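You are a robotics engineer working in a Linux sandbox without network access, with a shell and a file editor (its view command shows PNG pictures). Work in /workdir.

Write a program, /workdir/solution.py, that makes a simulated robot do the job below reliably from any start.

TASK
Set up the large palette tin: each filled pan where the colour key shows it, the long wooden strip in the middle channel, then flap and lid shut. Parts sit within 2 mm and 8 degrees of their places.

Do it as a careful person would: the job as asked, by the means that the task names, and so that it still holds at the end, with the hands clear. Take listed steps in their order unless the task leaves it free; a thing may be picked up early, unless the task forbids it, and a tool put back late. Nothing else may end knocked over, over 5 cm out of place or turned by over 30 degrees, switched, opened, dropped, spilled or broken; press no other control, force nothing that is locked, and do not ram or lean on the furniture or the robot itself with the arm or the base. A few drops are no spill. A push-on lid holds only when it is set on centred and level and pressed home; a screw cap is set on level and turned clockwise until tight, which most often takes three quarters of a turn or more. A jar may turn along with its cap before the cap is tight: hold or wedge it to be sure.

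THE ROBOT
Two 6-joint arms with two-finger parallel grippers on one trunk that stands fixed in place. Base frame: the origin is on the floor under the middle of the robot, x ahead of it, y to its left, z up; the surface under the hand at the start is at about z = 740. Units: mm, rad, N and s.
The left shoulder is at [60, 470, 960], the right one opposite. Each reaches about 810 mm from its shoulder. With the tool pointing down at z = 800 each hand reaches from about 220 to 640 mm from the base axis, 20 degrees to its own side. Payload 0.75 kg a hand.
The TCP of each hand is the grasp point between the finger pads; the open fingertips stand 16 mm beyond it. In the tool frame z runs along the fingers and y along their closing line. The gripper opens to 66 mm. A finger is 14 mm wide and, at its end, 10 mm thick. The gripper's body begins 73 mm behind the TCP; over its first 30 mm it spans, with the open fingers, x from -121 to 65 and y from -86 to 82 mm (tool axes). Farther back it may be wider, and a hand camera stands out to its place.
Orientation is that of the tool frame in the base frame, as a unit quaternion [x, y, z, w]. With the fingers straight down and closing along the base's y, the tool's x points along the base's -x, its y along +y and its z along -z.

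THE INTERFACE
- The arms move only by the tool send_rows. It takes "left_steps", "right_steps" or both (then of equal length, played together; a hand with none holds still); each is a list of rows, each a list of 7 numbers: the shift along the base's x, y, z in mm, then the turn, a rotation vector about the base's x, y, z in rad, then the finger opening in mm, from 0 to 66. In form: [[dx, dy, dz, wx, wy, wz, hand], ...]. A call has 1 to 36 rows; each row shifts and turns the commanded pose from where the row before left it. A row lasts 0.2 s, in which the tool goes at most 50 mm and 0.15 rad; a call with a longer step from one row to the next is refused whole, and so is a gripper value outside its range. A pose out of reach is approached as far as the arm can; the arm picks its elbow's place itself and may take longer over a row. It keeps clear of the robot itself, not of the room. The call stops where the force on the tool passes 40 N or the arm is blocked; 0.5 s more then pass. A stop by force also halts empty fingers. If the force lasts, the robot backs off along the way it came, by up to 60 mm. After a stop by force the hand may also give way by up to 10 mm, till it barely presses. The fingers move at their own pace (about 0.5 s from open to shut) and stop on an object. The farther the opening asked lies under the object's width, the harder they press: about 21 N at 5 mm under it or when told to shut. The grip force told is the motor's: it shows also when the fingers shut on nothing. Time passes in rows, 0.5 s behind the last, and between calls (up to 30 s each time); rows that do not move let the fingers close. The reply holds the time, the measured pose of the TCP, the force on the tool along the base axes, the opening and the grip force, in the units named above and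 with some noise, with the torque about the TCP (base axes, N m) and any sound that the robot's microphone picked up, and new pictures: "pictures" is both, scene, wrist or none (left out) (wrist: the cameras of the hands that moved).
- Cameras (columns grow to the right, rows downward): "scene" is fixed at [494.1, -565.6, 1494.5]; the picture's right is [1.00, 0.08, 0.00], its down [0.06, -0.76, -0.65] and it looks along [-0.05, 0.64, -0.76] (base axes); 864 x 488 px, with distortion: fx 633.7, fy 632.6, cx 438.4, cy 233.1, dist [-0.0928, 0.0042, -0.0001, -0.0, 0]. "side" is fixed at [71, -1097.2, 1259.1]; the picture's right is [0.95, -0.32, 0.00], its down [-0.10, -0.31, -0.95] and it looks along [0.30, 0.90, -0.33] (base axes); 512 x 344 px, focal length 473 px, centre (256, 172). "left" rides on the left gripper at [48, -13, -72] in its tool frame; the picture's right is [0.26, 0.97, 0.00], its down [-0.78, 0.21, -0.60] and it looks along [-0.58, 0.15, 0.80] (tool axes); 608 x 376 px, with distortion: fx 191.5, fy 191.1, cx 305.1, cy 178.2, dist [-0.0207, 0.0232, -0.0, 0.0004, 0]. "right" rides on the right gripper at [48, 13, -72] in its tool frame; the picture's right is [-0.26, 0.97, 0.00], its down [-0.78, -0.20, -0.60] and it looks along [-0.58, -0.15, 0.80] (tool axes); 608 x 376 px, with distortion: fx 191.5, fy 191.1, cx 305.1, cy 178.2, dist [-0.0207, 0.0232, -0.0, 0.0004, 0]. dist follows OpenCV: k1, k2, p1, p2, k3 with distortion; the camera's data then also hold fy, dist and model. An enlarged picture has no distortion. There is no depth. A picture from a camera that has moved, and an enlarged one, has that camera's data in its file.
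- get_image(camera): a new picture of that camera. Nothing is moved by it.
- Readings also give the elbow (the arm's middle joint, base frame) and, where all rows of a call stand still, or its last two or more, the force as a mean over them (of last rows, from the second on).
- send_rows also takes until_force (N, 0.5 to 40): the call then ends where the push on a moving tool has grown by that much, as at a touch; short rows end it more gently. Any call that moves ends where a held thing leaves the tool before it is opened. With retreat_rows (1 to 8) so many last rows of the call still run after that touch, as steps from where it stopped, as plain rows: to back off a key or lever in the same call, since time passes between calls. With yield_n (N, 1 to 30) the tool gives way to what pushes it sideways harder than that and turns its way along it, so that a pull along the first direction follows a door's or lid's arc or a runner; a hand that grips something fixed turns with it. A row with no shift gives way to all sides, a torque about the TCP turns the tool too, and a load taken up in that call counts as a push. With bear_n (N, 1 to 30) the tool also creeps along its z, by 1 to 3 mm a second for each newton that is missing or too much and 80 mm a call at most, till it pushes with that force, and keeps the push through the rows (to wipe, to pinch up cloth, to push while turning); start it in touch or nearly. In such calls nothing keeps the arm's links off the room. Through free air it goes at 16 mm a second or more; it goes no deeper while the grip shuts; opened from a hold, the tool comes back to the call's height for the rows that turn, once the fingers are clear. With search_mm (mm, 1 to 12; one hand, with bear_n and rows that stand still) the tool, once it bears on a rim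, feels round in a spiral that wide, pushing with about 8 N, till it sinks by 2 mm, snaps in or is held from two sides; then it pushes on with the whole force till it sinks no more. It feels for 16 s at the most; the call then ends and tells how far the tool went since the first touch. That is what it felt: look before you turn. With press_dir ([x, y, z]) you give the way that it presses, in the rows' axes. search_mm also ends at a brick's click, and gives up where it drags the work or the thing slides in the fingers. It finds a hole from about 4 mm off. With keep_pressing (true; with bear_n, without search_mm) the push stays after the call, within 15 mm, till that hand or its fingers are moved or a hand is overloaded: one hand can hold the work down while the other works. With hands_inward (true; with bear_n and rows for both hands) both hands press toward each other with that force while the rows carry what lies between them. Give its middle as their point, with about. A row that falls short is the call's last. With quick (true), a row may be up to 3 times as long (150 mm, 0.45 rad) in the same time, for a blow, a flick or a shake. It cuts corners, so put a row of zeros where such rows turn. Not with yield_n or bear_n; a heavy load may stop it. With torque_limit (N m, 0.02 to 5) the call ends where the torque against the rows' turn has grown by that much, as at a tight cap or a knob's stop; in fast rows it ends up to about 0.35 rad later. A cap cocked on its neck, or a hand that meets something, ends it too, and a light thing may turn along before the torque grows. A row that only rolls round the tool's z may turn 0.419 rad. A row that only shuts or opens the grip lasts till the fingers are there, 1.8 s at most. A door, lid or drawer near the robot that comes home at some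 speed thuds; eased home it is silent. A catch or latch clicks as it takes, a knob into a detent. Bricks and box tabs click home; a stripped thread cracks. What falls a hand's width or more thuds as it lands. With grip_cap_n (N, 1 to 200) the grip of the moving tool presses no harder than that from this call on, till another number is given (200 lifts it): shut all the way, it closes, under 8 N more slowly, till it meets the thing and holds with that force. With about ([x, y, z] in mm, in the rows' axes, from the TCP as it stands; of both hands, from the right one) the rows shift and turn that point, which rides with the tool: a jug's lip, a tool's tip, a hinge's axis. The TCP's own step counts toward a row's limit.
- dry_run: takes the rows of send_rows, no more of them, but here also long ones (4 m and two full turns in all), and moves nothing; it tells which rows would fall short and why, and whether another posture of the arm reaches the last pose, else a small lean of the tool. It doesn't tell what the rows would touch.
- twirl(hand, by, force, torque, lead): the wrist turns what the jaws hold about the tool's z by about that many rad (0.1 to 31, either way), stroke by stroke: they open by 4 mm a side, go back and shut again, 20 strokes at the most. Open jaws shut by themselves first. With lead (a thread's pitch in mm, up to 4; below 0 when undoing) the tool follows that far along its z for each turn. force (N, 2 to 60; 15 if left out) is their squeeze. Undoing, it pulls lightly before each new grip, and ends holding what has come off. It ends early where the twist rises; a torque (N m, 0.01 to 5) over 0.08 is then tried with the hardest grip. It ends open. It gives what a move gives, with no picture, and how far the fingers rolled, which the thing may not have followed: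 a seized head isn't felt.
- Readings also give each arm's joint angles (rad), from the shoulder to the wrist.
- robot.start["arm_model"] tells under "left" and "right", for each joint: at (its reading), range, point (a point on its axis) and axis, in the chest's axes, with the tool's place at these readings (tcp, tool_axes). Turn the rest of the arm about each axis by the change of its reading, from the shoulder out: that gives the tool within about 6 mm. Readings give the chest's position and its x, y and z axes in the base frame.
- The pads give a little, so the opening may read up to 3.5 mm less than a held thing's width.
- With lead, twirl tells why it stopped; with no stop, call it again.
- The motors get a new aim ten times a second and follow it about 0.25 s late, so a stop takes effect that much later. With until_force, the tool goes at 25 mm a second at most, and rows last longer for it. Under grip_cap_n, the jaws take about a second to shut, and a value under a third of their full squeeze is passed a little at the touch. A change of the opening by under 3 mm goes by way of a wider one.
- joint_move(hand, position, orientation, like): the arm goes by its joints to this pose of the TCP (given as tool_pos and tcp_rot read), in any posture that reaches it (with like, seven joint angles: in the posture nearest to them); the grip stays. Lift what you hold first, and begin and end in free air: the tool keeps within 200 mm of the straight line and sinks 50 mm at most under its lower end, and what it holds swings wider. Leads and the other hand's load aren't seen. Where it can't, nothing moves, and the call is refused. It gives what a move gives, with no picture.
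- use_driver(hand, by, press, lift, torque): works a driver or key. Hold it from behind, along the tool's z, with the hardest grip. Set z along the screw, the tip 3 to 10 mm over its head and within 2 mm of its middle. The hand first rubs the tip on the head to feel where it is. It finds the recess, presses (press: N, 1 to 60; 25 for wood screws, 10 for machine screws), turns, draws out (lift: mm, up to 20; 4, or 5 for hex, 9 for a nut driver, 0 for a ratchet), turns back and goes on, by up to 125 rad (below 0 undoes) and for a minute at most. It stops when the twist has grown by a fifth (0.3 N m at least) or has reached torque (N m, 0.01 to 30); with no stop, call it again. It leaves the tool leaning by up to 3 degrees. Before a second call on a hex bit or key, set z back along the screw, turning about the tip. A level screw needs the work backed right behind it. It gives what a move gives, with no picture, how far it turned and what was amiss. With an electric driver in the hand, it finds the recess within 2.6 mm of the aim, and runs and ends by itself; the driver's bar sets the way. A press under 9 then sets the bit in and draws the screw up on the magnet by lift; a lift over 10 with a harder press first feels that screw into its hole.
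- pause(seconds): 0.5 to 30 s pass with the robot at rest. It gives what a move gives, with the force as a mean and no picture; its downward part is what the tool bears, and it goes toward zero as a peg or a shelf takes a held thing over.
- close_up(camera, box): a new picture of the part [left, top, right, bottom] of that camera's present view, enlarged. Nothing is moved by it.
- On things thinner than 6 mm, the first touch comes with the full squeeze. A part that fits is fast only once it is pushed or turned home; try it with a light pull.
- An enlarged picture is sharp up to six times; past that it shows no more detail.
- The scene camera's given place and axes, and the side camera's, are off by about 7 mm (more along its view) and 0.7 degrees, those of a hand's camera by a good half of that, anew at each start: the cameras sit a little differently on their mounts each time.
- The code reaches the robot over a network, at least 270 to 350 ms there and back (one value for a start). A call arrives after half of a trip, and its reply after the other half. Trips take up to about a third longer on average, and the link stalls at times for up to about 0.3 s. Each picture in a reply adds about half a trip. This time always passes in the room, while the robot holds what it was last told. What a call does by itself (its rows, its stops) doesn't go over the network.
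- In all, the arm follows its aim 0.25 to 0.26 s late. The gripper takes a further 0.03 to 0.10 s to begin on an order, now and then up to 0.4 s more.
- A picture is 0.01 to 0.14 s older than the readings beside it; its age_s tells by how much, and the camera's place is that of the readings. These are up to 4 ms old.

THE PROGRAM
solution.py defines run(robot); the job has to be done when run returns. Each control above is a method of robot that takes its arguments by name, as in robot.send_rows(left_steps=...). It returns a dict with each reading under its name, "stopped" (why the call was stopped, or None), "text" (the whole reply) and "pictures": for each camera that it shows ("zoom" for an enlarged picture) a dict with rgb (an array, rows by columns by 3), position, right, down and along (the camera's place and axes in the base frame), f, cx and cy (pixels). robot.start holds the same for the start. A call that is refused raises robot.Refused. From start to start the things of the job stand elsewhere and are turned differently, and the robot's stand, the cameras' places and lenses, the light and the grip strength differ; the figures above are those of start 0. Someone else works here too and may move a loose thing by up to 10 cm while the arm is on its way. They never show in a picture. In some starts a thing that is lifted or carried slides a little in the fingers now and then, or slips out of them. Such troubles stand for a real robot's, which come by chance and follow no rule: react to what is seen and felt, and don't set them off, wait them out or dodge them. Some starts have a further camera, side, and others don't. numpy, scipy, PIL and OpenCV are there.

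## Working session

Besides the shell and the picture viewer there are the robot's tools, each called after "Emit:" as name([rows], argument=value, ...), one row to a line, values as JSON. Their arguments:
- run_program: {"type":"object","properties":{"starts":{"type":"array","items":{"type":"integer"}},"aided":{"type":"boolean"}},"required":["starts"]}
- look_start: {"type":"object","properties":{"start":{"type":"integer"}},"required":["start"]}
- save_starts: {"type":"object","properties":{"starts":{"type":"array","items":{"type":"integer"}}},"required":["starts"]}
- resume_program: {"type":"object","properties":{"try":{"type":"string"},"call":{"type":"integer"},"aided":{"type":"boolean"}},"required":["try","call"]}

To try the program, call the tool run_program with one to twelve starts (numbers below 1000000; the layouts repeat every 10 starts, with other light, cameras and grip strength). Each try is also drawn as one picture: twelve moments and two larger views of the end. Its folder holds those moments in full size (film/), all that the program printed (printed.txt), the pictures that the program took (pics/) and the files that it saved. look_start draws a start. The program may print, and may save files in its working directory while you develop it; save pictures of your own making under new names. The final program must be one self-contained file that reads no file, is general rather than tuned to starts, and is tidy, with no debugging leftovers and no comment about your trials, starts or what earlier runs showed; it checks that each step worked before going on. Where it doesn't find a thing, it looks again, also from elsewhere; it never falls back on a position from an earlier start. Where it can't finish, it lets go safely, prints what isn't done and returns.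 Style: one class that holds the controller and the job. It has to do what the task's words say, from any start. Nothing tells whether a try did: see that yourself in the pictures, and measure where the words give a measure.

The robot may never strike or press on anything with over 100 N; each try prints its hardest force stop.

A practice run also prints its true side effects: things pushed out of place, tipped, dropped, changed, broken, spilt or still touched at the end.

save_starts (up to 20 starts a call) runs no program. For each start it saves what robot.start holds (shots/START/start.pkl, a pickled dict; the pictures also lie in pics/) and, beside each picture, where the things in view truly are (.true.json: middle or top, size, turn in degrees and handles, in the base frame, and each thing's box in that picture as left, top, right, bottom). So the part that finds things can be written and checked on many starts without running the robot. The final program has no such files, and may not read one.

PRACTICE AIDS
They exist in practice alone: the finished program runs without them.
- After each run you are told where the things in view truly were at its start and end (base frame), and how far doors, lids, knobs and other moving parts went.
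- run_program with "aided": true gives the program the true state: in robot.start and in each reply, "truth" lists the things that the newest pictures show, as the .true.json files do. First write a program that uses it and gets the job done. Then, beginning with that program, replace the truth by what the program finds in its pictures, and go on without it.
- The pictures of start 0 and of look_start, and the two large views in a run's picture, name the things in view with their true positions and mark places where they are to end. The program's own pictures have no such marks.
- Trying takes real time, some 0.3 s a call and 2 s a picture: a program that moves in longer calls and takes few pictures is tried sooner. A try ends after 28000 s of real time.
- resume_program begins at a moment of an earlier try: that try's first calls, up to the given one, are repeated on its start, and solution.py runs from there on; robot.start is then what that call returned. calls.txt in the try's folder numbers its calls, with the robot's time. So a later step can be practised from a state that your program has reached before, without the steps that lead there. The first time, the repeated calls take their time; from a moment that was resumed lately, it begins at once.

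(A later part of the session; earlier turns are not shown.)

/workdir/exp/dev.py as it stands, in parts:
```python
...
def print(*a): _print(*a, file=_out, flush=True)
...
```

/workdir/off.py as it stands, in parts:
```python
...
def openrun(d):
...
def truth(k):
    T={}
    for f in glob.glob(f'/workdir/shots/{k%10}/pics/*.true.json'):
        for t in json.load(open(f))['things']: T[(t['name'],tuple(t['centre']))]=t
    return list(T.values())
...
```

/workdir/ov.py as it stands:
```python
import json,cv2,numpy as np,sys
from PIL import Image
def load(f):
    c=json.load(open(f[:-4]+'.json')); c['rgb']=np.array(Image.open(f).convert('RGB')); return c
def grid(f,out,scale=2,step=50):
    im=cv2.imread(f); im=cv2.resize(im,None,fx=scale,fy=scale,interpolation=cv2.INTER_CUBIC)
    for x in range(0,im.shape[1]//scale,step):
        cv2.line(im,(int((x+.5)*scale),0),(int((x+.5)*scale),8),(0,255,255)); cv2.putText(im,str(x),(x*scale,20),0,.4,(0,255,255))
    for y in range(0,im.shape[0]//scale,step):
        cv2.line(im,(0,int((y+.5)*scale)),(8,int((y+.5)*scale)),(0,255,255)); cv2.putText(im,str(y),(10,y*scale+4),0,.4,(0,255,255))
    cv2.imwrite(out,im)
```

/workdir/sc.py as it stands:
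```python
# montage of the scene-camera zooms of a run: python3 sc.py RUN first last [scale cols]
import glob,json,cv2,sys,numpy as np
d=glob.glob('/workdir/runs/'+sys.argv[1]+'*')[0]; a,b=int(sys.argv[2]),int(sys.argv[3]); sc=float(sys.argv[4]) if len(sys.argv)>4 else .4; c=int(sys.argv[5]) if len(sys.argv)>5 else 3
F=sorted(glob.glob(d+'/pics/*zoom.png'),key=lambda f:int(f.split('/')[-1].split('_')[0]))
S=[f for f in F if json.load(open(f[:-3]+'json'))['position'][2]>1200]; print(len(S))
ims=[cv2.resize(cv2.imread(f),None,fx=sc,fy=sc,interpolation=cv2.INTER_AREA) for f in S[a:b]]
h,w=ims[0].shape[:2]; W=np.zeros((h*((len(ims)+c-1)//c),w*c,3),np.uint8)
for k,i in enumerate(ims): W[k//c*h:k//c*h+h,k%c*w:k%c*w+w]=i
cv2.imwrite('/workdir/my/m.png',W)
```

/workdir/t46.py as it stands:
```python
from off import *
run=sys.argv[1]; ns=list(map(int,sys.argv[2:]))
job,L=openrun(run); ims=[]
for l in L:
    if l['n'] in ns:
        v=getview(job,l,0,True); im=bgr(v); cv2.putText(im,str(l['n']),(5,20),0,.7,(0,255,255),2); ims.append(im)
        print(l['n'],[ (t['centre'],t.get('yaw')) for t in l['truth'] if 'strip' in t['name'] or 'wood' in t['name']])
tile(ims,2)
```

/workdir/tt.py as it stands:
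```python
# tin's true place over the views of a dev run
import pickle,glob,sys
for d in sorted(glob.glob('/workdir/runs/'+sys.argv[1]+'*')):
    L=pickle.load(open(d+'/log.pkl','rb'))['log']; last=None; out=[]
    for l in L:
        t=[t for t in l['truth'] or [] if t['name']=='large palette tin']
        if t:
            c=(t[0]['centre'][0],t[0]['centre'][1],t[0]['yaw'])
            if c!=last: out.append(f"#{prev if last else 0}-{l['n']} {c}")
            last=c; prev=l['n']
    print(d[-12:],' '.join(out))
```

View /workdir/my/m.png

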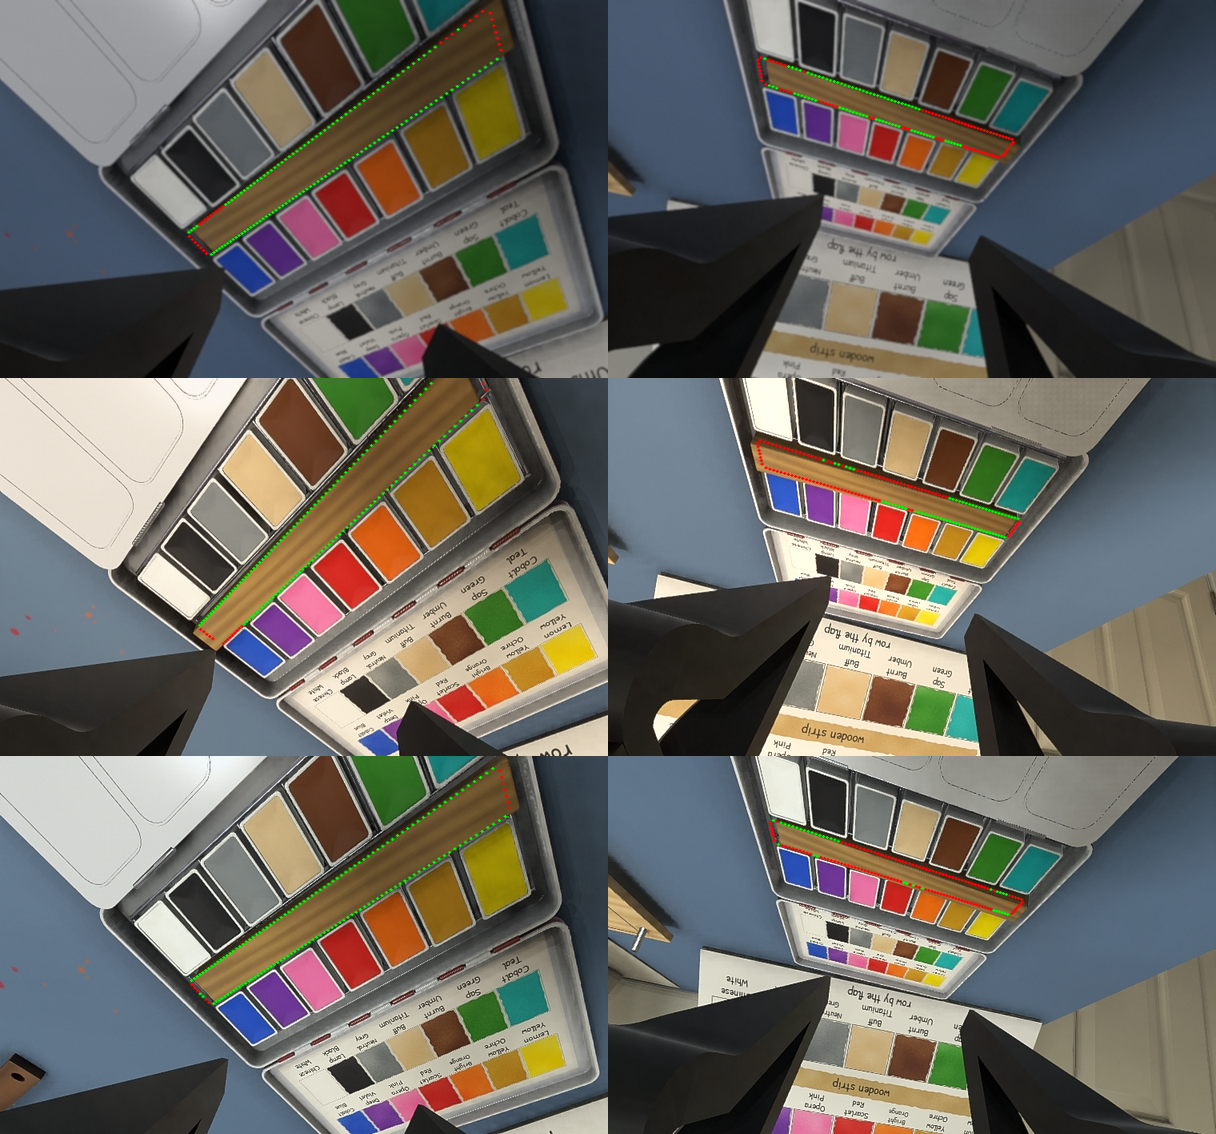

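```bash
cd /workdir; cut -c1-170 runs/025_start28/dev.txt | grep -v "hold \|release\|  tip\|shot" | head -120
```

```text
[4s #2]   find_tin left
[7s #4]   NEW STAND [419.6 -40.4 -88.1] 0
[32s #15]   find_tin right
[71s #31]   find_tin right
[119s #50] SURVEY 13 [9, 2, 6, 4, 0, 8, 12, 3, 10, 5, 1, 7, 11] foot 634.0 dt [7, 12, 3, 4, 7, 5, 9, 5, 6, 7, 7, 5, 5]
[119s #50] MOVE 2 [ 584.6 -168.7  740. ] right w 19.0 lean 14 gap 31.0 c 0.6 seat
[173s #74]   locate 2 True SEATED [(0.97, 317)]
[173s #74] MOVE 6 [322.9 125.8 740. ] left w 19.0 lean 7 gap 31.0 c 1.8 seat
[183s #77]   refit [0.8 0.7 0.2] (0.77, 126)
[228s #101]   locate 6 True SEATED [(0.55, 181)]
[228s #101] MOVE 4 [ 309.  -132.9  740. ] right w 19.0 lean -7 gap 31.0 c 0.2 seat
[285s #123]   locate 4 True SEATED [(0.98, 321)]
[285s #123] MOVE 8 [ 296.4 -248.4  740. ] right w 19.0 lean -7 gap 31.0 c 0.4 seat
[341s #147]   locate 8 True SEATED [(1.0, 328)]
[341s #147] MOVE 3 [ 364.5 -225.7  740. ] right w 19.0 lean -14 gap 31.0 c 1.4 seat
[346s #149]   refit [-0.9 -3.4  0.2] (1.0, 146)
[399s #172]   locate 3 True SEATED [(0.92, 301)]
[399s #172] MOVE 10 [ 256.8 -188.6  740. ] right w 19.0 lean 7 gap 31.0 c 0.2 seat
[405s #174]   pick failed 31.2
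[414s #178]   locate 10 True [ 254.8 -191.1  740. ] [(0.95, 311)]
[414s #178] MOVE 5 [ 250.  -127.8  740. ] right w 30.0 lean -7 gap 42.0 c 2.0 seat
[467s #200]   locate 5 True SEATED [(1.0, 328)]
[467s #200] MOVE 10 [ 254.8 -191.1  740. ] right w 19.0 lean -7 gap 31.0 c 0.2 seat
[517s #222]   locate 10 True SEATED [(1.0, 328)]
[517s #222] MOVE 0 [289.6 -37.  740. ] right w 19.0 lean -20 gap 31.0 c 3.1 seat
[524s #224]   refit None (1.0, 328)
[524s #224]   pick failed 30.8
[533s #228]   locate 0 False False [(0.0, 0)]
[533s #228]   find_tin right
[584s #247] SURVEY 6 [0, 9, 12, 1, 7, 11] foot 634.0 dt [9, 7, 8, 7, 6, 4]
[584s #247] MOVE 0 [ 272.1 -107.5  740. ] right w 19.0 lean 20 gap 31.0 c 3.1 seat
[640s #270]   NEW STAND [431.5 -38.4 -86.8] [5.3 1.3]
[644s #272]   locate 0 True [ 0.4 -4.7  3.2] [-20.2  -0.4   1.3] [(0.98, 320)]
[644s #272] DRAG 0 [490.1 -10.3 745.5] ('right', 6, 0.4) c 0.6 [11.9  1.4  0. ]
[644s #272]   press ('right', 6, 0.4) 4.0
[672s #283]   locate 0 True [-0.3 -2.6  2.4] [-17.5  -0.2  -0.1] [(0.97, 318)]
[672s #283] DRAG 0 [493.2  -8.9 744.7] ('right', 5, 0.4) c 0.8 [9.5 0.1 0. ]
[672s #283]   press ('right', 5, 0.4) 4.0
[703s #295]   locate 0 True SEATED [(1.0, 328)]
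[703s #295] MOVE 11 [ 444.4 -208.6  740. ] right w 30.0 lean 0 gap 42.0 c 1.7 seat
[749s #317]   locate 11 True SEATED [(0.84, 274)]
[749s #317] MOVE 7 [373.  119.9 740. ] left w 19.0 lean 0 gap 31.0 c 2.6 [294.   8.]
[814s #335]   locate 7 True [292.6  10.2 740. ] [(0.88, 288)]
[814s #335] MOVE 7 [292.6  10.2 740. ] right w 30.0 lean 14 gap 42.0 c 2.2 seat
[867s #358]   locate 7 True SEATED [(1.0, 327)]
[867s #358] MOVE 12 [597.5 -71.  740. ] right w 19.0 lean 43 gap 31.0 c 10.9 [278.  -8.]
[880s #360]   pick failed 30.9
[888s #364]   locate 12 True [600.2 -70.2 740. ] [(0.99, 325)]
[888s #364] MOVE 12 [600.2 -70.2 740. ] right w 19.0 lean 43 gap 31.0 c 13.0 [278.  -8.]
[938s #381]   locate 12 True [280.6 -10.3 740. ] [(1.0, 328)]
[938s #381] MOVE 12 [280.6 -10.3 740. ] right w 19.0 lean 0 gap 31.0 c 1.1 seat
[961s #389]   tin not seen (0.6, 219)
[972s #395]   tin not seen (0.62, 212)
[989s #403]   locate 12 True SEATED [(1.0, 328)]
[989s #403] DRAG 1 [ 534.8 -154.6  740. ] ('right', 4, 0.12) c 0.1 [  0. -30.   0.]
[989s #403]   press ('right', 4, 0.12) 4.0
[1022s #414]   locate 1 True [ 547.  -179.1  740. ] [(0.84, 274)]
[1022s #414] MOVE 1 [ 547.  -179.1  740. ] right w 19.0 lean -14 gap 31.0 c 2.3 seat
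[1087s #441]   locate 1 True SEATED [(1.0, 328)]
[1087s #441] DRAG 9 [582.4  10.8 740. ] ('left', 3, 0.7) c 5.5 [-31.8  31.8   0. ]
[1087s #441]   press ('left', 3, 0.7) 4.0
[1121s #452]   locate 9 True [557.8  39.8 740. ] [(1.0, 328)]
[1121s #452] MOVE 9 [557.8  39.8 740. ] left w 19.0 lean 26 gap 31.0 c 4.0 seat
[1146s #461]   pick failed 31.1
[1153s #465]   locate 9 True [558.2  39.8 740. ] [(1.0, 328)]
[1153s #465] MOVE 9 [558.2  39.8 740. ] left w 19.0 lean 26 gap 31.0 c 5.0 seat
[1169s #470]   pick failed 31.1
[1176s #474]   locate 9 True [558.1  39.5 740. ] [(1.0, 328)]
[1176s #474] MOVE 9 [558.1  39.5 740. ] left w 19.0 lean 26 gap 31.0 c 6.0 seat
[1191s #479]   pick failed 31.1
[1197s #483]   locate 9 True [558.1  40.  740. ] [(1.0, 328)]
[1197s #483] MOVE 9 [558.1  40.  740. ] left w 19.0 lean 26 gap 31.0 c 7.0 seat
[1215s #489]   pick failed 30.4
[1222s #493]   locate 9 True [558.   39.8 740. ] [(1.0, 328)]
[1222s #493] MOVE 9 [558.   39.8 740. ] left w 19.0 lean 26 gap 31.0 c 8.0 seat
[1238s #498]   pick failed 30.6
[1244s #502]   locate 9 True [558.2  39.2 740. ] [(1.0, 328)]
[1244s #502] MOVE 9 [558.2  39.2 740. ] left w 19.0 lean 26 gap 31.0 c 9.0 seat
[1267s #510]   pick failed 30.6
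[1274s #514]   locate 9 True [558.3  39.4 740. ] [(1.0, 328)]
[1274s #514] MOVE 9 [558.3  39.4 740. ] left w 19.0 lean 26 gap 31.0 c 10.0 seat
[1299s #523]   pick failed 30.6
[1305s #527]   locate 9 True [558.3  38.9 740. ] [(1.0, 328)]
[1305s #527] MOVE 9 [558.3  38.9 740. ] left w 19.0 lean 26 gap 31.0 c 11.0 seat
[1323s #533]   pick failed 30.6
[1329s #537]   locate 9 True [558.3  39.1 740. ] [(1.0, 328)]
[1329s #537] MOVE 9 [558.3  39.1 740. ] left w 19.0 lean 26 gap 31.0 c 12.0 seat
[1344s #542]   pick failed 30.6
[1350s #546]   locate 9 True [558.4  39.1 740. ] [(1.0, 328)]
[1350s #546] MOVE 9 [558.4  39.1 740. ] left w 19.0 lean 26 gap 31.0 c 13.0 seat
[1370s #553]   pick failed 30.6
[1377s #557]   locate 9 True [558.5  39.7 740. ] [(1.0, 328)]
[1377s #557] MOVE 9 [558.5  39.7 740. ] left w 19.0 lean 26 gap 31.0 c 14.0 seat
[1395s #563]   pick failed 30.3
[1401s #567]   locate 9 True [558.2  39.6 740. ] [(1.0, 328)]
[1401s #567] MOVE 9 [558.2  39.6 740. ] left w 19.0 lean 26 gap 31.0 c 15.0 seat
[1417s #572]   pick failed 30.3
[1423s #576]   locate 9 True [558.5  39.9 740. ] [(0.82, 268)]
[1423s #576] MOVE 9 [558.5  39.9 740. ] left w 19.0 lean 26 gap 31.0 c 16.0 seat
[1444s #583]   pick failed 30.3
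[1451s #587]   locate 9 True [557.8  39.  740. ] [(1.0, 328)]
[1471s #594] LEAF left c 0.0 {'side': -1, 'radius': 70, 'flip': 1, 'roll': 1, 'axis': [0.0, 0.69, -0.72], 'cost': 0.0, 'name': ('flap', True, -1, 70)} [-1.7 -2.6  1.4] 55
[1489s #600]   NEW STAND [437.4 -35.7 -89. ] [2.3 0.5]
[1489s #600]   see_leaf flap 88 (1.0, 186)
[1489s #601]   find_tin left
[1549s #625] SURVEY 2 [13, 9] foot 634.0 dt [5, 8]
[1549s #625] MOVE 13 [365.2  55.7 740. ] left w 19.0 lean 20 gap 31.0 c 2.5 [310.   8.]
[1606s #641]   locate 13 True [309.    7.2 740. ] [(1.0, 328)]
[1617s #644] LEAF left c 0.0 {'side': -1, 'radius': 70, 'flip': 1, 'roll': 1, 'axis': [0.0, 0.55, -0.84], 'cost': 0.0, 'name': ('flap', np.False_, -1, 70)} [-1.2 -1.4 -0.
[1634s #650]   see_leaf flap 0 (1.0, 185)
[1634s #651] MOVE 13 [309.    7.2 740. ] right w 19.0 lean 0 gap 31.0 c 1.7 seat
[1690s #674]   locate 13 True SEATED [(0.99, 324)]
[1690s #674]   find_tin right
[1777s #709] SURVEY 1 [9] foot 634.0 dt [7]
[1792s #714]   locate strip False False [(0.0, 0)]
[1803s #718]   locate strip True [536.4  72.2 740. ] [(0.71, 128)]
[1829s #726] LEAF left c 0.3 {'side': -1, 'radius': 82, 'flip': 1, 'roll': 1, 'axis': [0.0, 0.69, -0.72], 'cost': 0.3, 'name': ('flap', True, -1, 82)} [-2.2 -1.2  0.1] 55
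[1846s #732]   NEW STAND [440.2 -36.3 -91. ] [ 3.6 -1.6]
[1846s #732]   see_leaf flap 84 (1.0, 192)
[1846s #733]   find_tin left
```

```bash
cd /workdir; cat t44.py; ls runs/025_start28 runs/025_start28/film; python3 -c "
from off import *
for t in truth(8): print(t['name'],t['centre'],t.get('yaw'))"
```

```text
exec(open('off.py').read())
# replay surveys
import time,re
ob=lambda t:round(float(np.mean(job.room_round(apply(t.pose,outline(t.half[0]+12,t.half[1]+12,10,0,5)[:,0]))>1)),2)
for r in sys.argv[1:]:
    job,L=openrun(r); txt=open(f'runs/{r}/dev.txt').read(); n0=int(re.search(r'#(\d+)\] SURVEY',txt)[1]); found=[]; t0=time.time()
    V=[l for l in L if l['n']<=n0][-8:]; job.ground[:]=np.nan; job.look_from=lambda *a:True
    for l in V:
        v=getview(job,l,own=True); job.view_of=lambda *a:v; job.see_tin=lambda v:None
        found+=job.scan(l['hand'],l['points'].mean(0),0)
    job.map_table(); job.note(found); job.assign()
    T=[t for t in truth(int(r.split('start')[1])) if 'pan' in t['name'] or 'strip' in t['name']]
    off=np.array(job.tin()[:2,3])-[t for t in truth(int(r.split('start')[1])) if t['name']=='large palette tin'][0]['centre'][:2]
    print(r,f'{time.time()-t0:.0f}s',len(job.loose),len(T),'strips',[(round(float(t.rating),2),ob(t),(t.pose[:2,3]-off).round().tolist()) for t in found if t.half==STRIP],'true',[t['centre'][:2] for t in T if 'strip' in t['name']])
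    for t in job.loose:
        d=min(np.hypot(*(t.pose[:2,3]-off-u['centre'][:2])) for u in T)
        if d>6 or t.place is None: print('   odd',t.place,t.pose[:2,3],round(t.rating,2),round(d),t.tint)
    print('   ring',sorted(ob(t) for t in found if t.half==PAN)[:8])
runs/025_start28:
calls.txt
dev.txt
film
film.png
log.pkl
pics
printed.txt
solution.py

runs/025_start28/film:
00_0s.png
01_57s.png
02_119s.png
03_193s.png
04_316s.png
05_501s.png
06_823s.png
07_1018s.png
08_1255s.png
09_1549s.png
10_1910s.png
11_2276s.png
large palette tin [427.0, -39.0, 748.0] -177.0
filled pan [374.0, 121.0, 745.0] 163.0
filled pan [296.0, -251.0, 745.0] 2.0
filled pan [583.0, 13.0, 745.0] 82.0
filled pan [256.0, -191.0, 745.0] -131.0
filled pan [446.0, -208.0, 745.0] -77.0
filled pan [599.0, -68.0, 745.0] -96.0
filled pan [289.0, -38.0, 745.0] 91.0
filled pan [535.0, -154.0, 745.0] -124.0
filled pan [586.0, -169.0, 745.0] -66.0
filled pan [365.0, -228.0, 745.0] 36.0
filled pan [309.0, -134.0, 745.0] -123.0
filled pan [249.0, -129.0, 745.0] 170.0
filled pan [322.0, 125.0, 745.0] 58.0
long wooden strip [500.0, 89.0, 745.0] -23.0
large tin flap [422.0, 58.0, 757.0] None
```

```bash
cd /workdir; python3 t44.py 025_start28; python3 - <<'E'
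from off import *
job,L=openrun('025_start28'); print([l['n'] for l in L if 30<l['n']<52 or 452<l['n']<466 or 600<l['n']<627])
E
python3 t46.py 025_start28 46 48 50 454 621 623 625 >/dev/null
```

```text
025_start28 27s 13 14 strips [(0.36, 0.0, [702.0, 5.0]), (0.48, 0.69, [499.0, 89.0]), (0.37, 0.69, [498.0, 88.0])] true [[500.0, 89.0]]
   ring [0.56, 0.56, 0.64, 0.64, 0.67, 0.83, 0.86, 0.94]
[31, 33, 35, 37, 39, 41, 44, 46, 48, 50, 454, 463, 465, 603, 605, 607, 609, 611, 614, 616, 618, 620, 623, 625]
```

View /workdir/my/m.png

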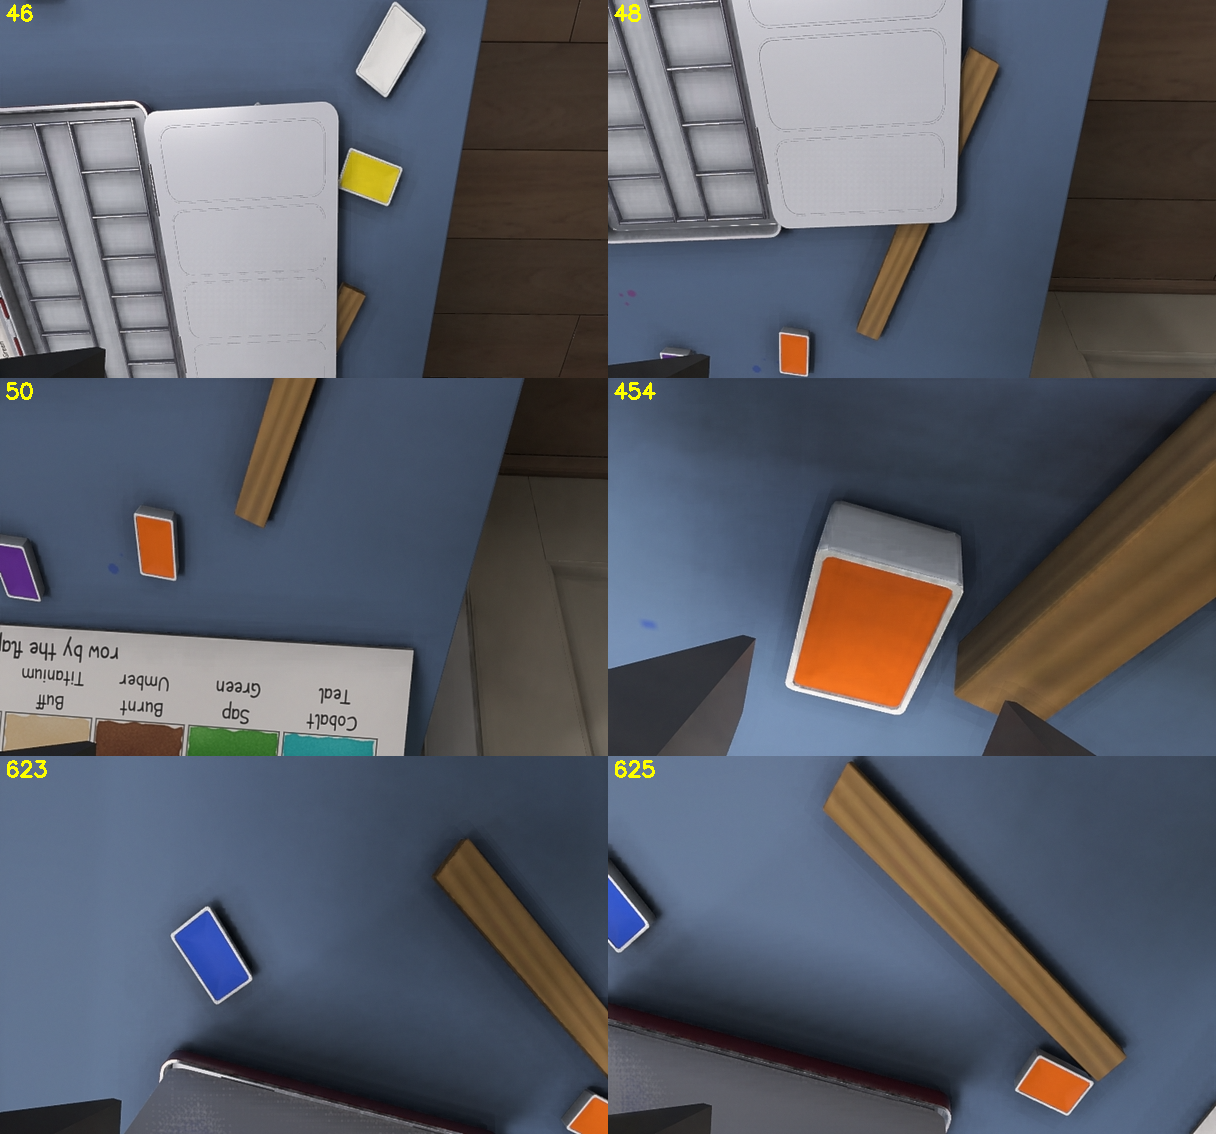

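```bash
cd /workdir; cp -r src src_v5; for k in 20 23 24 25; do echo == $k; cut -c1-170 runs/025_start$k/dev.txt | grep -v "release\|  tip\|shot\|MOVE.*seat\|SEATED \[(0.9\|SEATED \[(1.0\|LEAF" | grep -v "hold \[.\{0,2\}[01]\.. .\{0,2\}[01]\.. .\{0,2\}[01]\.[0-9 ]\] \[.\{0,2\}[0-3]\.. .\{0,2\}[0-3]\.. " | head -70; done
```

```text
== 20
[4s #2]   find_tin left
[8s #4]   NEW STAND [411.4 -62.4   0.6] 0
[31s #15]   find_tin right
[67s #31]   find_tin right
[111s #50] SURVEY 11 [1, 4, 2, 12, 0, 9, 5, 11, 3, 6, 7] foot 622.0 dt [2, 4, 5, 11, 2, 7, 3, 8, 4, 7, 9]
[268s #119]   refit None (1.0, 328)
[268s #119]   pick failed 30.9
[277s #123]   locate 12 False False [(0.0, 0)]
[277s #123]   find_tin right
[324s #142] SURVEY 8 [12, 5, 0, 11, 9, 6, 3, 7] foot 622.0 dt [8, 3, 2, 8, 7, 7, 4, 10]
[546s #243]   hold [ 3.7 -0.1 -0.1] [-0.7 -8.  -0.5]
[565s #252]   hold [-3.5  0.2  0.4] [0.9 7.8 0.6]
[596s #266]   refit [-4.2 -0.7 -0.1] (1.0, 164)
[693s #311] MOVE 6 [555.4 108.3 740. ] left w 30.0 lean -20 gap 42.0 c 2.7 [246.  -8.]
[720s #320]   hold [-0.1  0.5 -0.5] [4.6 0.5 0.8]
[739s #329]   locate 6 True [246.5  -6.9 740. ] [(0.68, 207)]
[772s #341]   hold [-0.   2.3 -1. ] [14.5  2.2  0. ]
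[832s #371]   locate 6 True SEATED [(0.7, 228)]
[856s #379]   see_leaf flap 0 (0.96, 273)
[893s #393]   NEW STAND [430.8 -52.5   3.9] [ 1.8 -2.8]
[893s #393]   see_leaf flap 88 (0.97, 276)
[893s #394]   find_tin left
[944s #417] SURVEY 3 [10, 13, 8] foot 622.0 dt [5, 8, 2]
[944s #417] MOVE 10 [278.3 -79.  740. ] right w 30.0 lean 14 gap 42.0 c 2.5 [246.  -8.]
[958s #420]   pick failed 41.7
[969s #424]   locate 10 True [279.2 -78.9 740. ] [(0.94, 309)]
[969s #424] MOVE 13 [298.8  -3.5 740. ] left w 19.0 lean 20 gap 31.0 c 2.4 [246.  -8.]
[1022s #442]   locate 13 True [246.5  -6.8 740. ] [(1.0, 327)]
[1022s #442] MOVE 8 [ 326.3 -123.5  740. ] right w 30.0 lean 14 gap 42.0 c 2.7 [246.  40.]
[1070s #459]   locate 8 True [247.4  39.8 740. ] [(0.91, 298)]
[1070s #459] MOVE 10 [279.2 -78.9 740. ] right w 19.0 lean 7 gap 31.0 c 1.4 [278.  72.]
[1112s #475]   locate 10 True [278.6  69.9 740. ] [(1.0, 328)]
[1142s #484]   see_leaf flap 0 (0.96, 274)
[1278s #546]   find_tin right
[1360s #581] SURVEY 1 ['strip'] foot 622.0 dt [False]
[1368s #583]   refit [-4.   0.4  0.1] (1.0, 211)
[1417s #603]   locate strip True SEATED [(0.6, 186)]
[1451s #616]   locate 6 True SEATED [(0.6, 196)]
[1463s #620]   locate strip True SEATED [(0.61, 194)]
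[1463s #620] ALL_SIT True
[1498s #633]   NEW STAND [429.1 -48.9   1.6] [-0.   2.7]
[1498s #633]   see_leaf flap 85 (0.96, 274)
  ~ call 639 ['heard: thud']
[1528s #644]   NEW STAND [430.6 -54.8   2.4] [ 1.6 -6. ]
[1528s #644]   see_leaf flap 180 (0.97, 284)
[1565s #658]   NEW STAND [427.6 -55.8  -0. ] [-3.  -0.8]
[1565s #658]   see_leaf lid 90 (1.0, 119)
  ~ call 666 ['heard: click']
[1601s #673]   see_leaf lid 85 (0.74, 102)
[1640s #688]   see_leaf lid 180 (0.21, 26)
[1640s #689]   press ('right', 0, 0) 4.0
The tin is filled and shut.
[1662s #699] DONE
== 23
[4s #2]   find_tin left
[8s #4]   NEW STAND [ 430.5 -106.1   -0.2] 0
[32s #15]   find_tin right
[72s #31]   find_tin right
[121s #50] SURVEY 13 [8, 1, 12, 2, 10, 5, 7, 9, 6, 13, 4, 0, 11] foot 682.0 dt [5, 2, 4, 4, 2, 3, 8, 7, 5, 7, 4, 1, 4]
[249s #110]   locate 2 True SEATED [(0.89, 270)]
[380s #172]   locate 7 True SEATED [(0.65, 212)]
[441s #197]   locate 9 True SEATED [(0.84, 276)]
[590s #261] MOVE 8 [470.4  59.3 740. ] left w 19.0 lean -7 gap 31.0 c 1.4 [374.   8.]
[637s #278]   locate 8 True [373.7   7.  740. ] [(0.9, 296)]
[687s #298] MOVE 6 [536.9  73.4 740. ] left w 19.0 lean 20 gap 31.0 c 2.4 [374.   8.]
[705s #301]   refit [0.9 1.5 0.3] (0.77, 126)
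[736s #315]   locate 6 True [373.2   6.4 740. ] [(0.68, 224)]
[777s #330]   hold [ 2.1 -0.5 -0.5] [-2.8 -3.   0.2]
[800s #341]   locate 6 True SEATED [(0.59, 195)]
[800s #341] MOVE 13 [600.   64.2 740. ] left w 30.0 lean 26 gap 42.0 c 3.7 [374.   8.]
[855s #359]   locate 13 True [373.7   8.  740. ] [(1.0, 328)]
[926s #387]   NEW STAND [444.3 -93.2  -7.8] [-3.1 13.4]
[926s #387]   see_leaf flap 78 (0.92, 251)
[926s #388]   find_tin right
[983s #412] SURVEY 1 [3] foot 682.0 dt [9]
[1012s #422]   see_leaf flap 0 (0.97, 285)
[1064s #446]   find_tin right
[1156s #481] SURVEY 1 ['strip'] foot 682.0 dt [False]
[1156s #481] DRAG strip [545.    7.8 740. ] ('left', 14, 0.55) c 1.4 [-21.2  21.2   0. ]
[1156s #481]   press ('left', 14, 0.55) 4.0
[1184s #491]   locate strip True [533.8  25.3 744.4] [(0.98, 423)]
[1184s #491] MOVE strip [533.8  25.3 744.4] left w 15.0 lean -20 gap 27.0 c 3.4 [358.  56.]
[1196s #493]   refit [ 6.3 -0.2 -0.1] (1.0, 105)
[1236s #509]   locate strip True [361.5  55.9 740. ] [(0.74, 317)]
[1250s #512]   refit [-1.   0.3  0.3] (0.69, 137)
[1274s #521]   hold [ 0.  -2.8  0.2] [-1.1 -3.3  0.1]
[1305s #534]   locate strip False False [(0.01, 2)]
[1305s #534]   find_tin right
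[1324s #540]   locate strip False False [(0.01, 3)]
[1324s #540]   find_tin right
[1374s #559] SURVEY 0 [] foot 682.0 dt []
[1389s #564]   locate strip False False [(0.0, 0)]
[1399s #568]   locate strip True [ 0.2 -2.1  0. ] [ 0.  -0.  -0.1] [(0.56, 154)]
[1399s #568] DRAG strip [443.6 -96.3 742.3] ('right', 0, 0) c 0.0 [0.3 6.1 0. ]
[1399s #568]   press ('right', 0, 0) 4.0
[1420s #576]   NEW STAND [446.2 -91.8  -7.2] [2.5 2.4]
[1454s #590]   locate 10 True SEATED [(0.78, 257)]
[1476s #598]   locate 7 True SEATED [(0.84, 275)]
[1488s #602]   locate 9 True SEATED [(0.83, 271)]
[1501s #606]   locate 8 True SEATED [(0.83, 273)]
[1514s #610]   locate 6 True SEATED [(0.69, 225)]
[1514s #610] ALL_SIT True
[1556s #624]   NEW STAND [446.6 -95.7  -4.9] [-0.2 -4.2]
[1556s #624]   see_leaf flap 84 (0.97, 286)
  ~ call 630 ['heard: thud']
[1587s #635]   see_leaf flap 180 (0.92, 270)
[1593s #638]   NEW STAND [448.1 -90.8  -5. ] [1.5 4.5]
[1630s #653]   NEW STAND [426.6 -87.7  -9. ] [-21.6   3. ]
[1630s #653]   see_leaf lid 78 (1.0, 74)
  ~ call 661 ['heard: click']
[1670s #668]   see_leaf lid 180 (0.19, 33)
[1670s #669]   press ('right', 1, 0) 4.0
The tin is filled and shut.
[1696s #680] DONE
== 24
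[4s #2]   find_tin left
[8s #4]   NEW STAND [413.7 -43.6   0.1] 0
[32s #15]   find_tin right
[71s #31]   find_tin right
[115s #50] SURVEY 12 [12, 0, 11, 2, 1, 8, 9, 4, 7, 10, 5, 6] foot 638.0 dt [11, 9, 8, 4, 2, 5, 2, 2, 17, 9, 2, 4]
[188s #81]   hold [ 0.6 -0.7 -0.9] [-3.5 -7.9 -0.9]
[467s #200]   locate 7 True SEATED [(0.67, 220)]
[603s #259]   hold [ 0.   1.1 -0.6] [ 5.6 -0.1  0.5]
[628s #270] DRAG 1 [ 592.  -145.2  740. ] ('right', 1, 0.4) c 0.6 [-21.2 -21.2   0. ]
[628s #270]   press ('right', 1, 0.4) 4.0
[657s #280]   locate 1 True [ 574.4 -162.7  740. ] [(0.86, 283)]
[699s #300] DRAG 6 [604.2  -5.7 740. ] ('right', 2, 0.8) c 6.1 [ 17.2 -41.6   0. ]
[699s #300]   press ('right', 2, 0.8) 4.0
[722s #309]   locate 6 True [607.6 -10.3 740. ] [(0.72, 235)]
[722s #309] DRAG 6 [607.6 -10.3 740. ] ('right', 2, 0.8) c 6.3 [  0. -90.   0.]
[722s #309]   press ('right', 2, 0.8) 4.0
[748s #318]   locate 6 True [606.3 -35.4 740. ] [(0.75, 174)]
[748s #318] DRAG 6 [606.3 -35.4 740. ] ('right', 2, 0.7) c 5.3 [ 17.2 -41.6   0. ]
[748s #318]   press ('right', 2, 0.7) 4.0
[776s #328]   locate 6 True [622.3 -72.  740. ] [(0.64, 209)]
[776s #328] MOVE 6 [622.3 -72.  740. ] right w 19.0 lean 32 gap 31.0 c 4.7 [326.  72.]
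[806s #337]   hold [ 3.3 -0.5 -1.7] [-0.6  0.1 -0.2]
[823s #345]   locate 6 True [325.1  67.6 740. ] [(0.65, 214)]
[846s #354]   hold [-1.1 -0.2 -0.4] [ -0.4 -14.1  -0.4]
[864s #364]   hold [-1.6  0.3 -0.9] [ 1.7 -9.7  0.7]
[873s #369]   hold [ 3.6 -0.8 -2. ] [-0.1  8.  -0.3]
[880s #373]   hold [ 0.3  0.5 -0.4] [  0.  -18.1   0.2]
[889s #378]   hold [ 0.3 -0.8 -0.6] [-1.8 17.4 -0.7]
[903s #385]   locate 6 True SEATED [(0.55, 182)]
[938s #397]   NEW STAND [424.7 -47.8  -1.2] [-0.8  1.3]
[938s #397]   see_leaf flap 88 (0.96, 273)
[938s #398]   find_tin right
[996s #422] SURVEY 2 [13, 3] foot 642.0 dt [8, 2]
[996s #422] MOVE 13 [291.4 -30.9 740. ] left w 19.0 lean 20 gap 31.0 c 2.6 [294.  72.]
[1043s #440]   locate 13 True [293.3  71.2 740. ] [(0.85, 280)]
[1043s #440] MOVE 3 [ 337.9 -129.7  740. ] right w 19.0 lean 20 gap 31.0 c 3.9 [342.  88.]
[1102s #459]   locate 3 True [343.1  87.1 740. ] [(0.87, 286)]
[1130s #468]   see_leaf flap 0 (0.97, 278)
[1153s #478]   hold [ 0.   2.9 -1. ] [ 0.8  0.1 -0.7]
[1207s #502]   hold [ 2.7 -0.2 -2. ] [-1.  -1.1 -0.1]
[1227s #512]   find_tin right
[1311s #547] SURVEY 2 ['strip', None] foot 638.0 dt [False, False]
[1320s #549]   refit [-4.  -0.2  0.3] (0.89, 163)
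[1343s #558]   hold [ 0.1 -2.8  0.3] [-0.7  1.5  0.1]
[1371s #571]   locate strip True SEATED [(0.61, 192)]
[1397s #580]   locate 6 True SEATED [(0.65, 213)]
[1409s #584]   locate strip True SEATED [(0.62, 199)]
[1409s #584] ALL_SIT True
[1449s #598]   NEW STAND [425.7 -48.1   0.1] [ 0.8 -2.9]
[1449s #598]   see_leaf flap 84 (0.94, 269)
[1473s #608]   NEW STAND [425.9 -53.8  -0.4] [ 0.6 -6.3]
[1473s #608]   see_leaf flap 180 (0.95, 279)
[1514s #623]   see_leaf lid 92 (0.99, 118)
  ~ call 631 ['heard: click']
[1550s #638]   see_leaf lid 180 (0.51, 48)
[1550s #639]   press ('right', 0, 0) 4.0
The tin is filled and shut.
[1579s #651] DONE
== 25
[4s #2]   find_tin left
[8s #4]   NEW STAND [427.6  -2.2  -6.4] 0
[32s #15]   find_tin right
[70s #31]   find_tin right
[117s #50] SURVEY 13 [13, 12, 1, 5, 2, 9, 6, 11, 4, 0, 7, 8, 3] foot 626.0 dt [11, 14, 14, 7, 11, 10, 6, 11, 9, 11, 10, 10, 12]
[329s #141]   pick failed 30.8
[339s #145]   locate 9 True [571.3 174.5 740. ] [(0.8, 261)]
[779s #330]   refit [1.9 1.2 0.1] (0.72, 118)
[814s #347]   locate 6 True SEATED [(0.64, 210)]
[814s #347] MOVE 13 [404.4 177.  740. ] left w 19.0 lean -7 gap 31.0 c 1.9 [246.   8.]
[859s #364]   locate 13 True [246.2   6.7 740. ] [(1.0, 328)]
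[971s #405]   see_leaf flap 84 (0.96, 272)
[971s #406]   find_tin left
[974s #408]   NEW STAND [432.6  -2.7  -3.6] [ 0.3 -1.4]
[1032s #430] SURVEY 2 ['strip', 10] foot 626.0 dt [False, 8]
[1032s #430] MOVE 10 [283.4  -8.4 740. ] left w 30.0 lean 14 gap 42.0 c 2.5 [246.  -8.]
[1040s #432]   pick failed 41.6
[1049s #436]   locate 10 True [284.7  -9.1 740. ] [(0.95, 312)]
[1049s #436] MOVE 10 [284.7  -9.1 740. ] right w 30.0 lean 14 gap 42.0 c 2.7 [246.  -8.]
[1064s #439]   pick failed 41.7
[1073s #443]   locate 10 True [284.7  -9.4 740. ] [(0.91, 298)]
[1073s #443] MOVE 10 [284.7  -9.4 740. ] left w 30.0 lean 20 gap 42.0 c 3.2 [246.  -8.]
[1122s #460]   locate 10 True [246.9  -7.4 740. ] [(0.88, 290)]
[1150s #469]   see_leaf flap 0 (0.96, 272)
[1274s #518]   hold [-0.  -3.2 -0.2] [-0.   0.1 -0. ]
[1304s #531]   locate strip True SEATED [(0.56, 178)]
[1323s #539]   locate 6 True SEATED [(0.61, 200)]
[1335s #543]   locate strip True SEATED [(0.56, 178)]
[1335s #543] ALL_SIT True
[1379s #558]   NEW STAND [432.8  -0.4  -5.3] [0.1 3.3]
[1379s #558]   see_leaf flap 85 (0.97, 276)
  ~ call 565 ['heard: thud']
[1404s #568]   NEW STAND [433.8   3.9  -4.9] [1.1 5. ]
[1404s #568]   see_leaf flap 180 (0.97, 281)
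[1435s #580]   see_leaf lid 91 (1.0, 118)
  ~ call 588 ['heard: click']
[1473s #595]   see_leaf lid 180 (0.21, 42)
[1473s #596]   press ('left', 14, 0.12) 4.0
The tin is filled and shut.
[1502s #608] DONE
```

```bash
cd /workdir; python3 tt.py 025; grep -n "LEAF\|shot\|see_leaf\|STAND\|!!" runs/025_start23/dev.txt | cut -c1-250; sed -n '376,390p;636,654p' runs/025_start23/calls.txt | cut -c1-200
```

```text
/025_start20 #0-4 (434.0, -51.0, -89.0) #383-393 (435.0, -55.0, -86.0) #477-484 (435.0, -54.0, -87.0) #518-523 (434.0, -54.0, -87.0) #623-633 (435.0, -51.0, -88.0) #637-644 (435.0, -56.0, -88.0) #648-658 (433.0, -58.0, -90.0) #662-669 (433.0, -59.0, -90.0) #677-684 (433.0, -60.0, -90.0)
/025_start21 #0-4 (441.0, -44.0, -92.0) #344-356 (440.0, -43.0, -93.0) #437-444 (440.0, -44.0, -93.0) #662-671 (441.0, -46.0, -91.0) #675-682 (441.0, -42.0, -91.0) #685-694 (442.0, -44.0, -92.0) #698-705 (442.0, -45.0, -92.0)
/025_start23 #0-4 (450.0, -108.0, -89.0) #382-387 (447.0, -94.0, -98.0) #415-422 (447.0, -95.0, -97.0) #568-576 (450.0, -93.0, -98.0) #614-624 (450.0, -96.0, -95.0) #628-635 (451.0, -92.0, -95.0) #638-651 (431.0, -90.0, -99.0) #657-664 (431.0, -89.0, -99.0)
/025_start24 #0-4 (420.0, -55.0, -90.0) #387-397 (420.0, -52.0, -92.0) #461-468 (420.0, -51.0, -92.0) #588-598 (421.0, -54.0, -91.0) #601-608 (421.0, -60.0, -91.0) #612-623 (421.0, -61.0, -91.0)
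/025_start25 #0-4 (439.0, -4.0, -95.0) #69-74 (438.0, -4.0, -95.0) #167-172 (439.0, -3.0, -95.0) #299-304 (439.0, -4.0, -95.0) #394-405 (439.0, -6.0, -94.0) #462-469 (439.0, -6.0, -93.0) #547-558 (440.0, -3.0, -95.0) #561-568 (441.0, 2.0, -95.0) #571-580 (440.0, 1.0, -96.0)
/025_start28 #0-4 (427.0, -39.0, -177.0) #67-72 (425.0, -39.0, -177.0) #265-270 (430.0, -37.0, -177.0) #272-281 (432.0, -36.0, -177.0) #283-293 (433.0, -35.0, -177.0) #589-600 (435.0, -35.0, -179.0) #643-650 (436.0, -35.0, -179.0) #721-732 (438.0, -36.0, 179.0) #759-766 (439.0, -36.0, 179.0) #813-823 (442.0, -37.0, 177.0) #850-857 (443.0, -37.0, 177.0)
2:[8s #4]   NEW STAND [ 430.5 -106.1   -0.2] 0
64:[926s #387]   NEW STAND [444.3 -93.2  -7.8] [-3.1 13.4]
65:[926s #387]   see_leaf flap 78 (0.92, 251)
66:[926s #388]    shot [(None, [447.0, -94.0, 748.0], -98.0)]
69:[996s #416] LEAF left c 0.1 {'side': 1, 'radius': 70, 'flip': 1, 'roll': 1, 'axis': [0.0, -0.55, -0.84], 'cost': 0.0, 'name': ('flap', np.False_, 1, 70)} [ 2. -0. -1.] 55.9
70:[1000s #418]    shot [(None, [447.0, -95.0, 748.0], -97.0)]
71:[1012s #422]   see_leaf flap 0 (0.97, 285)
72:[1012s #423]    shot [(None, [447.0, -95.0, 748.0], -97.0)]
101:[1420s #576]   NEW STAND [446.2 -91.8  -7.2] [2.5 2.4]
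111:[1514s #611]    shot [(None, [450.0, -93.0, 748.0], -98.0)]
112:[1538s #618] LEAF left c 0.1 {'side': 1, 'radius': 70, 'flip': 1, 'roll': 1, 'axis': [0.0, -0.69, -0.72], 'cost': 0.0, 'name': ('flap', True, 1, 70)} [0.8 0.5 1. ] 56.0
113:[1544s #620]    shot [(None, [450.0, -96.0, 748.0], -95.0)]
114:[1556s #624]   NEW STAND [446.6 -95.7  -4.9] [-0.2 -4.2]
115:[1556s #624]   see_leaf flap 84 (0.97, 286)
116:[1556s #625]    shot [(None, [450.0, -96.0, 748.0], -95.0)]
117:[1570s #629] LEAF right c 0.0 {'side': -1, 'radius': 70, 'flip': -1, 'roll': 1, 'axis': [0.0, 0.55, -0.84], 'cost': 0.0, 'name': ('flap', np.False_, -1, 70)} [5.3 2.2 1.8] 55.8
119:[1576s #631]    shot [(None, [451.0, -92.0, 748.0], -95.0)]
120:[1587s #635]   see_leaf flap 180 (0.92, 270)
121:[1587s #636]    shot [(None, [451.0, -92.0, 748.0], -95.0)]
122:[1593s #638]   NEW STAND [448.1 -90.8  -5. ] [1.5 4.5]
123:[1611s #645] LEAF right c 0.2 {'side': -1, 'radius': 80, 'heading': 3.14, 'first': 0.1, 'last': 1.15, 'lean': 0, 'cost': 0.0, 'name': ('lid', True, -1, 80)} [-0.2  0.3 -0.7] 1.8
124:[1616s #647]    shot [(None, [431.0, -90.0, 748.0], -99.0)]
125:[1630s #653]   NEW STAND [426.6 -87.7  -9. ] [-21.6   3. ]
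126:[1630s #653]   see_leaf lid 78 (1.0, 74)
127:[1630s #654]    shot [(None, [431.0, -90.0, 748.0], -99.0)]
128:[1645s #658] LEAF right c 0.1 {'side': -1, 'radius': 70, 'flip': 1, 'roll': 1, 'axis': [0.0, 0.55, -0.84], 'cost': 0.0, 'name': ('lid', np.False_, -1, 70)} [2.9 1.2 0.3] 55.8
129:[1652s #660]    shot [(None, [431.0, -89.0, 748.0], -99.0)]
131:[1670s #668]   see_leaf lid 180 (0.19, 33)
132:[1670s #669]    shot [(None, [431.0, -89.0, 748.0], -99.0)]
136:[1696s #680]    shot [(None, [432.0, -88.0, 748.0], -100.0)]
376 897.4 s send_rows
377 902.4 s send_rows
378 902.8 s close_up
379 907.1 s send_rows
380 907.5 s close_up
381 912.1 s send_rows
382 912.5 s close_up
383 916.0 s send_rows
384 918.3 s send_rows
385 921.0 s send_rows
386 926.0 s send_rows
387 926.4 s close_up
388 927.2 s close_up
389 929.1 s send_rows
390 929.5 s close_up
636 1588.8 s close_up
637 1593.3 s send_rows
638 1593.7 s close_up
639 1596.8 s send_rows
640 1599.4 s send_rows
641 1601.8 s send_rows
642 1604.3 s send_rows
643 1606.8 s send_rows
644 1609.0 s send_rows
645 1611.1 s send_rows
646 1616.4 s send_rows
647 1616.7 s close_up
648 1618.5 s send_rows
649 1621.4 s send_rows
650 1626.5 s send_rows
651 1626.9 s close_up
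652 1629.7 s send_rows
653 1630.1 s close_up
654 1631.0 s close_up
```

```bash
cd /workdir; python3 sc.py 025_start23 0 14 0.5 4
```

```text
13
```

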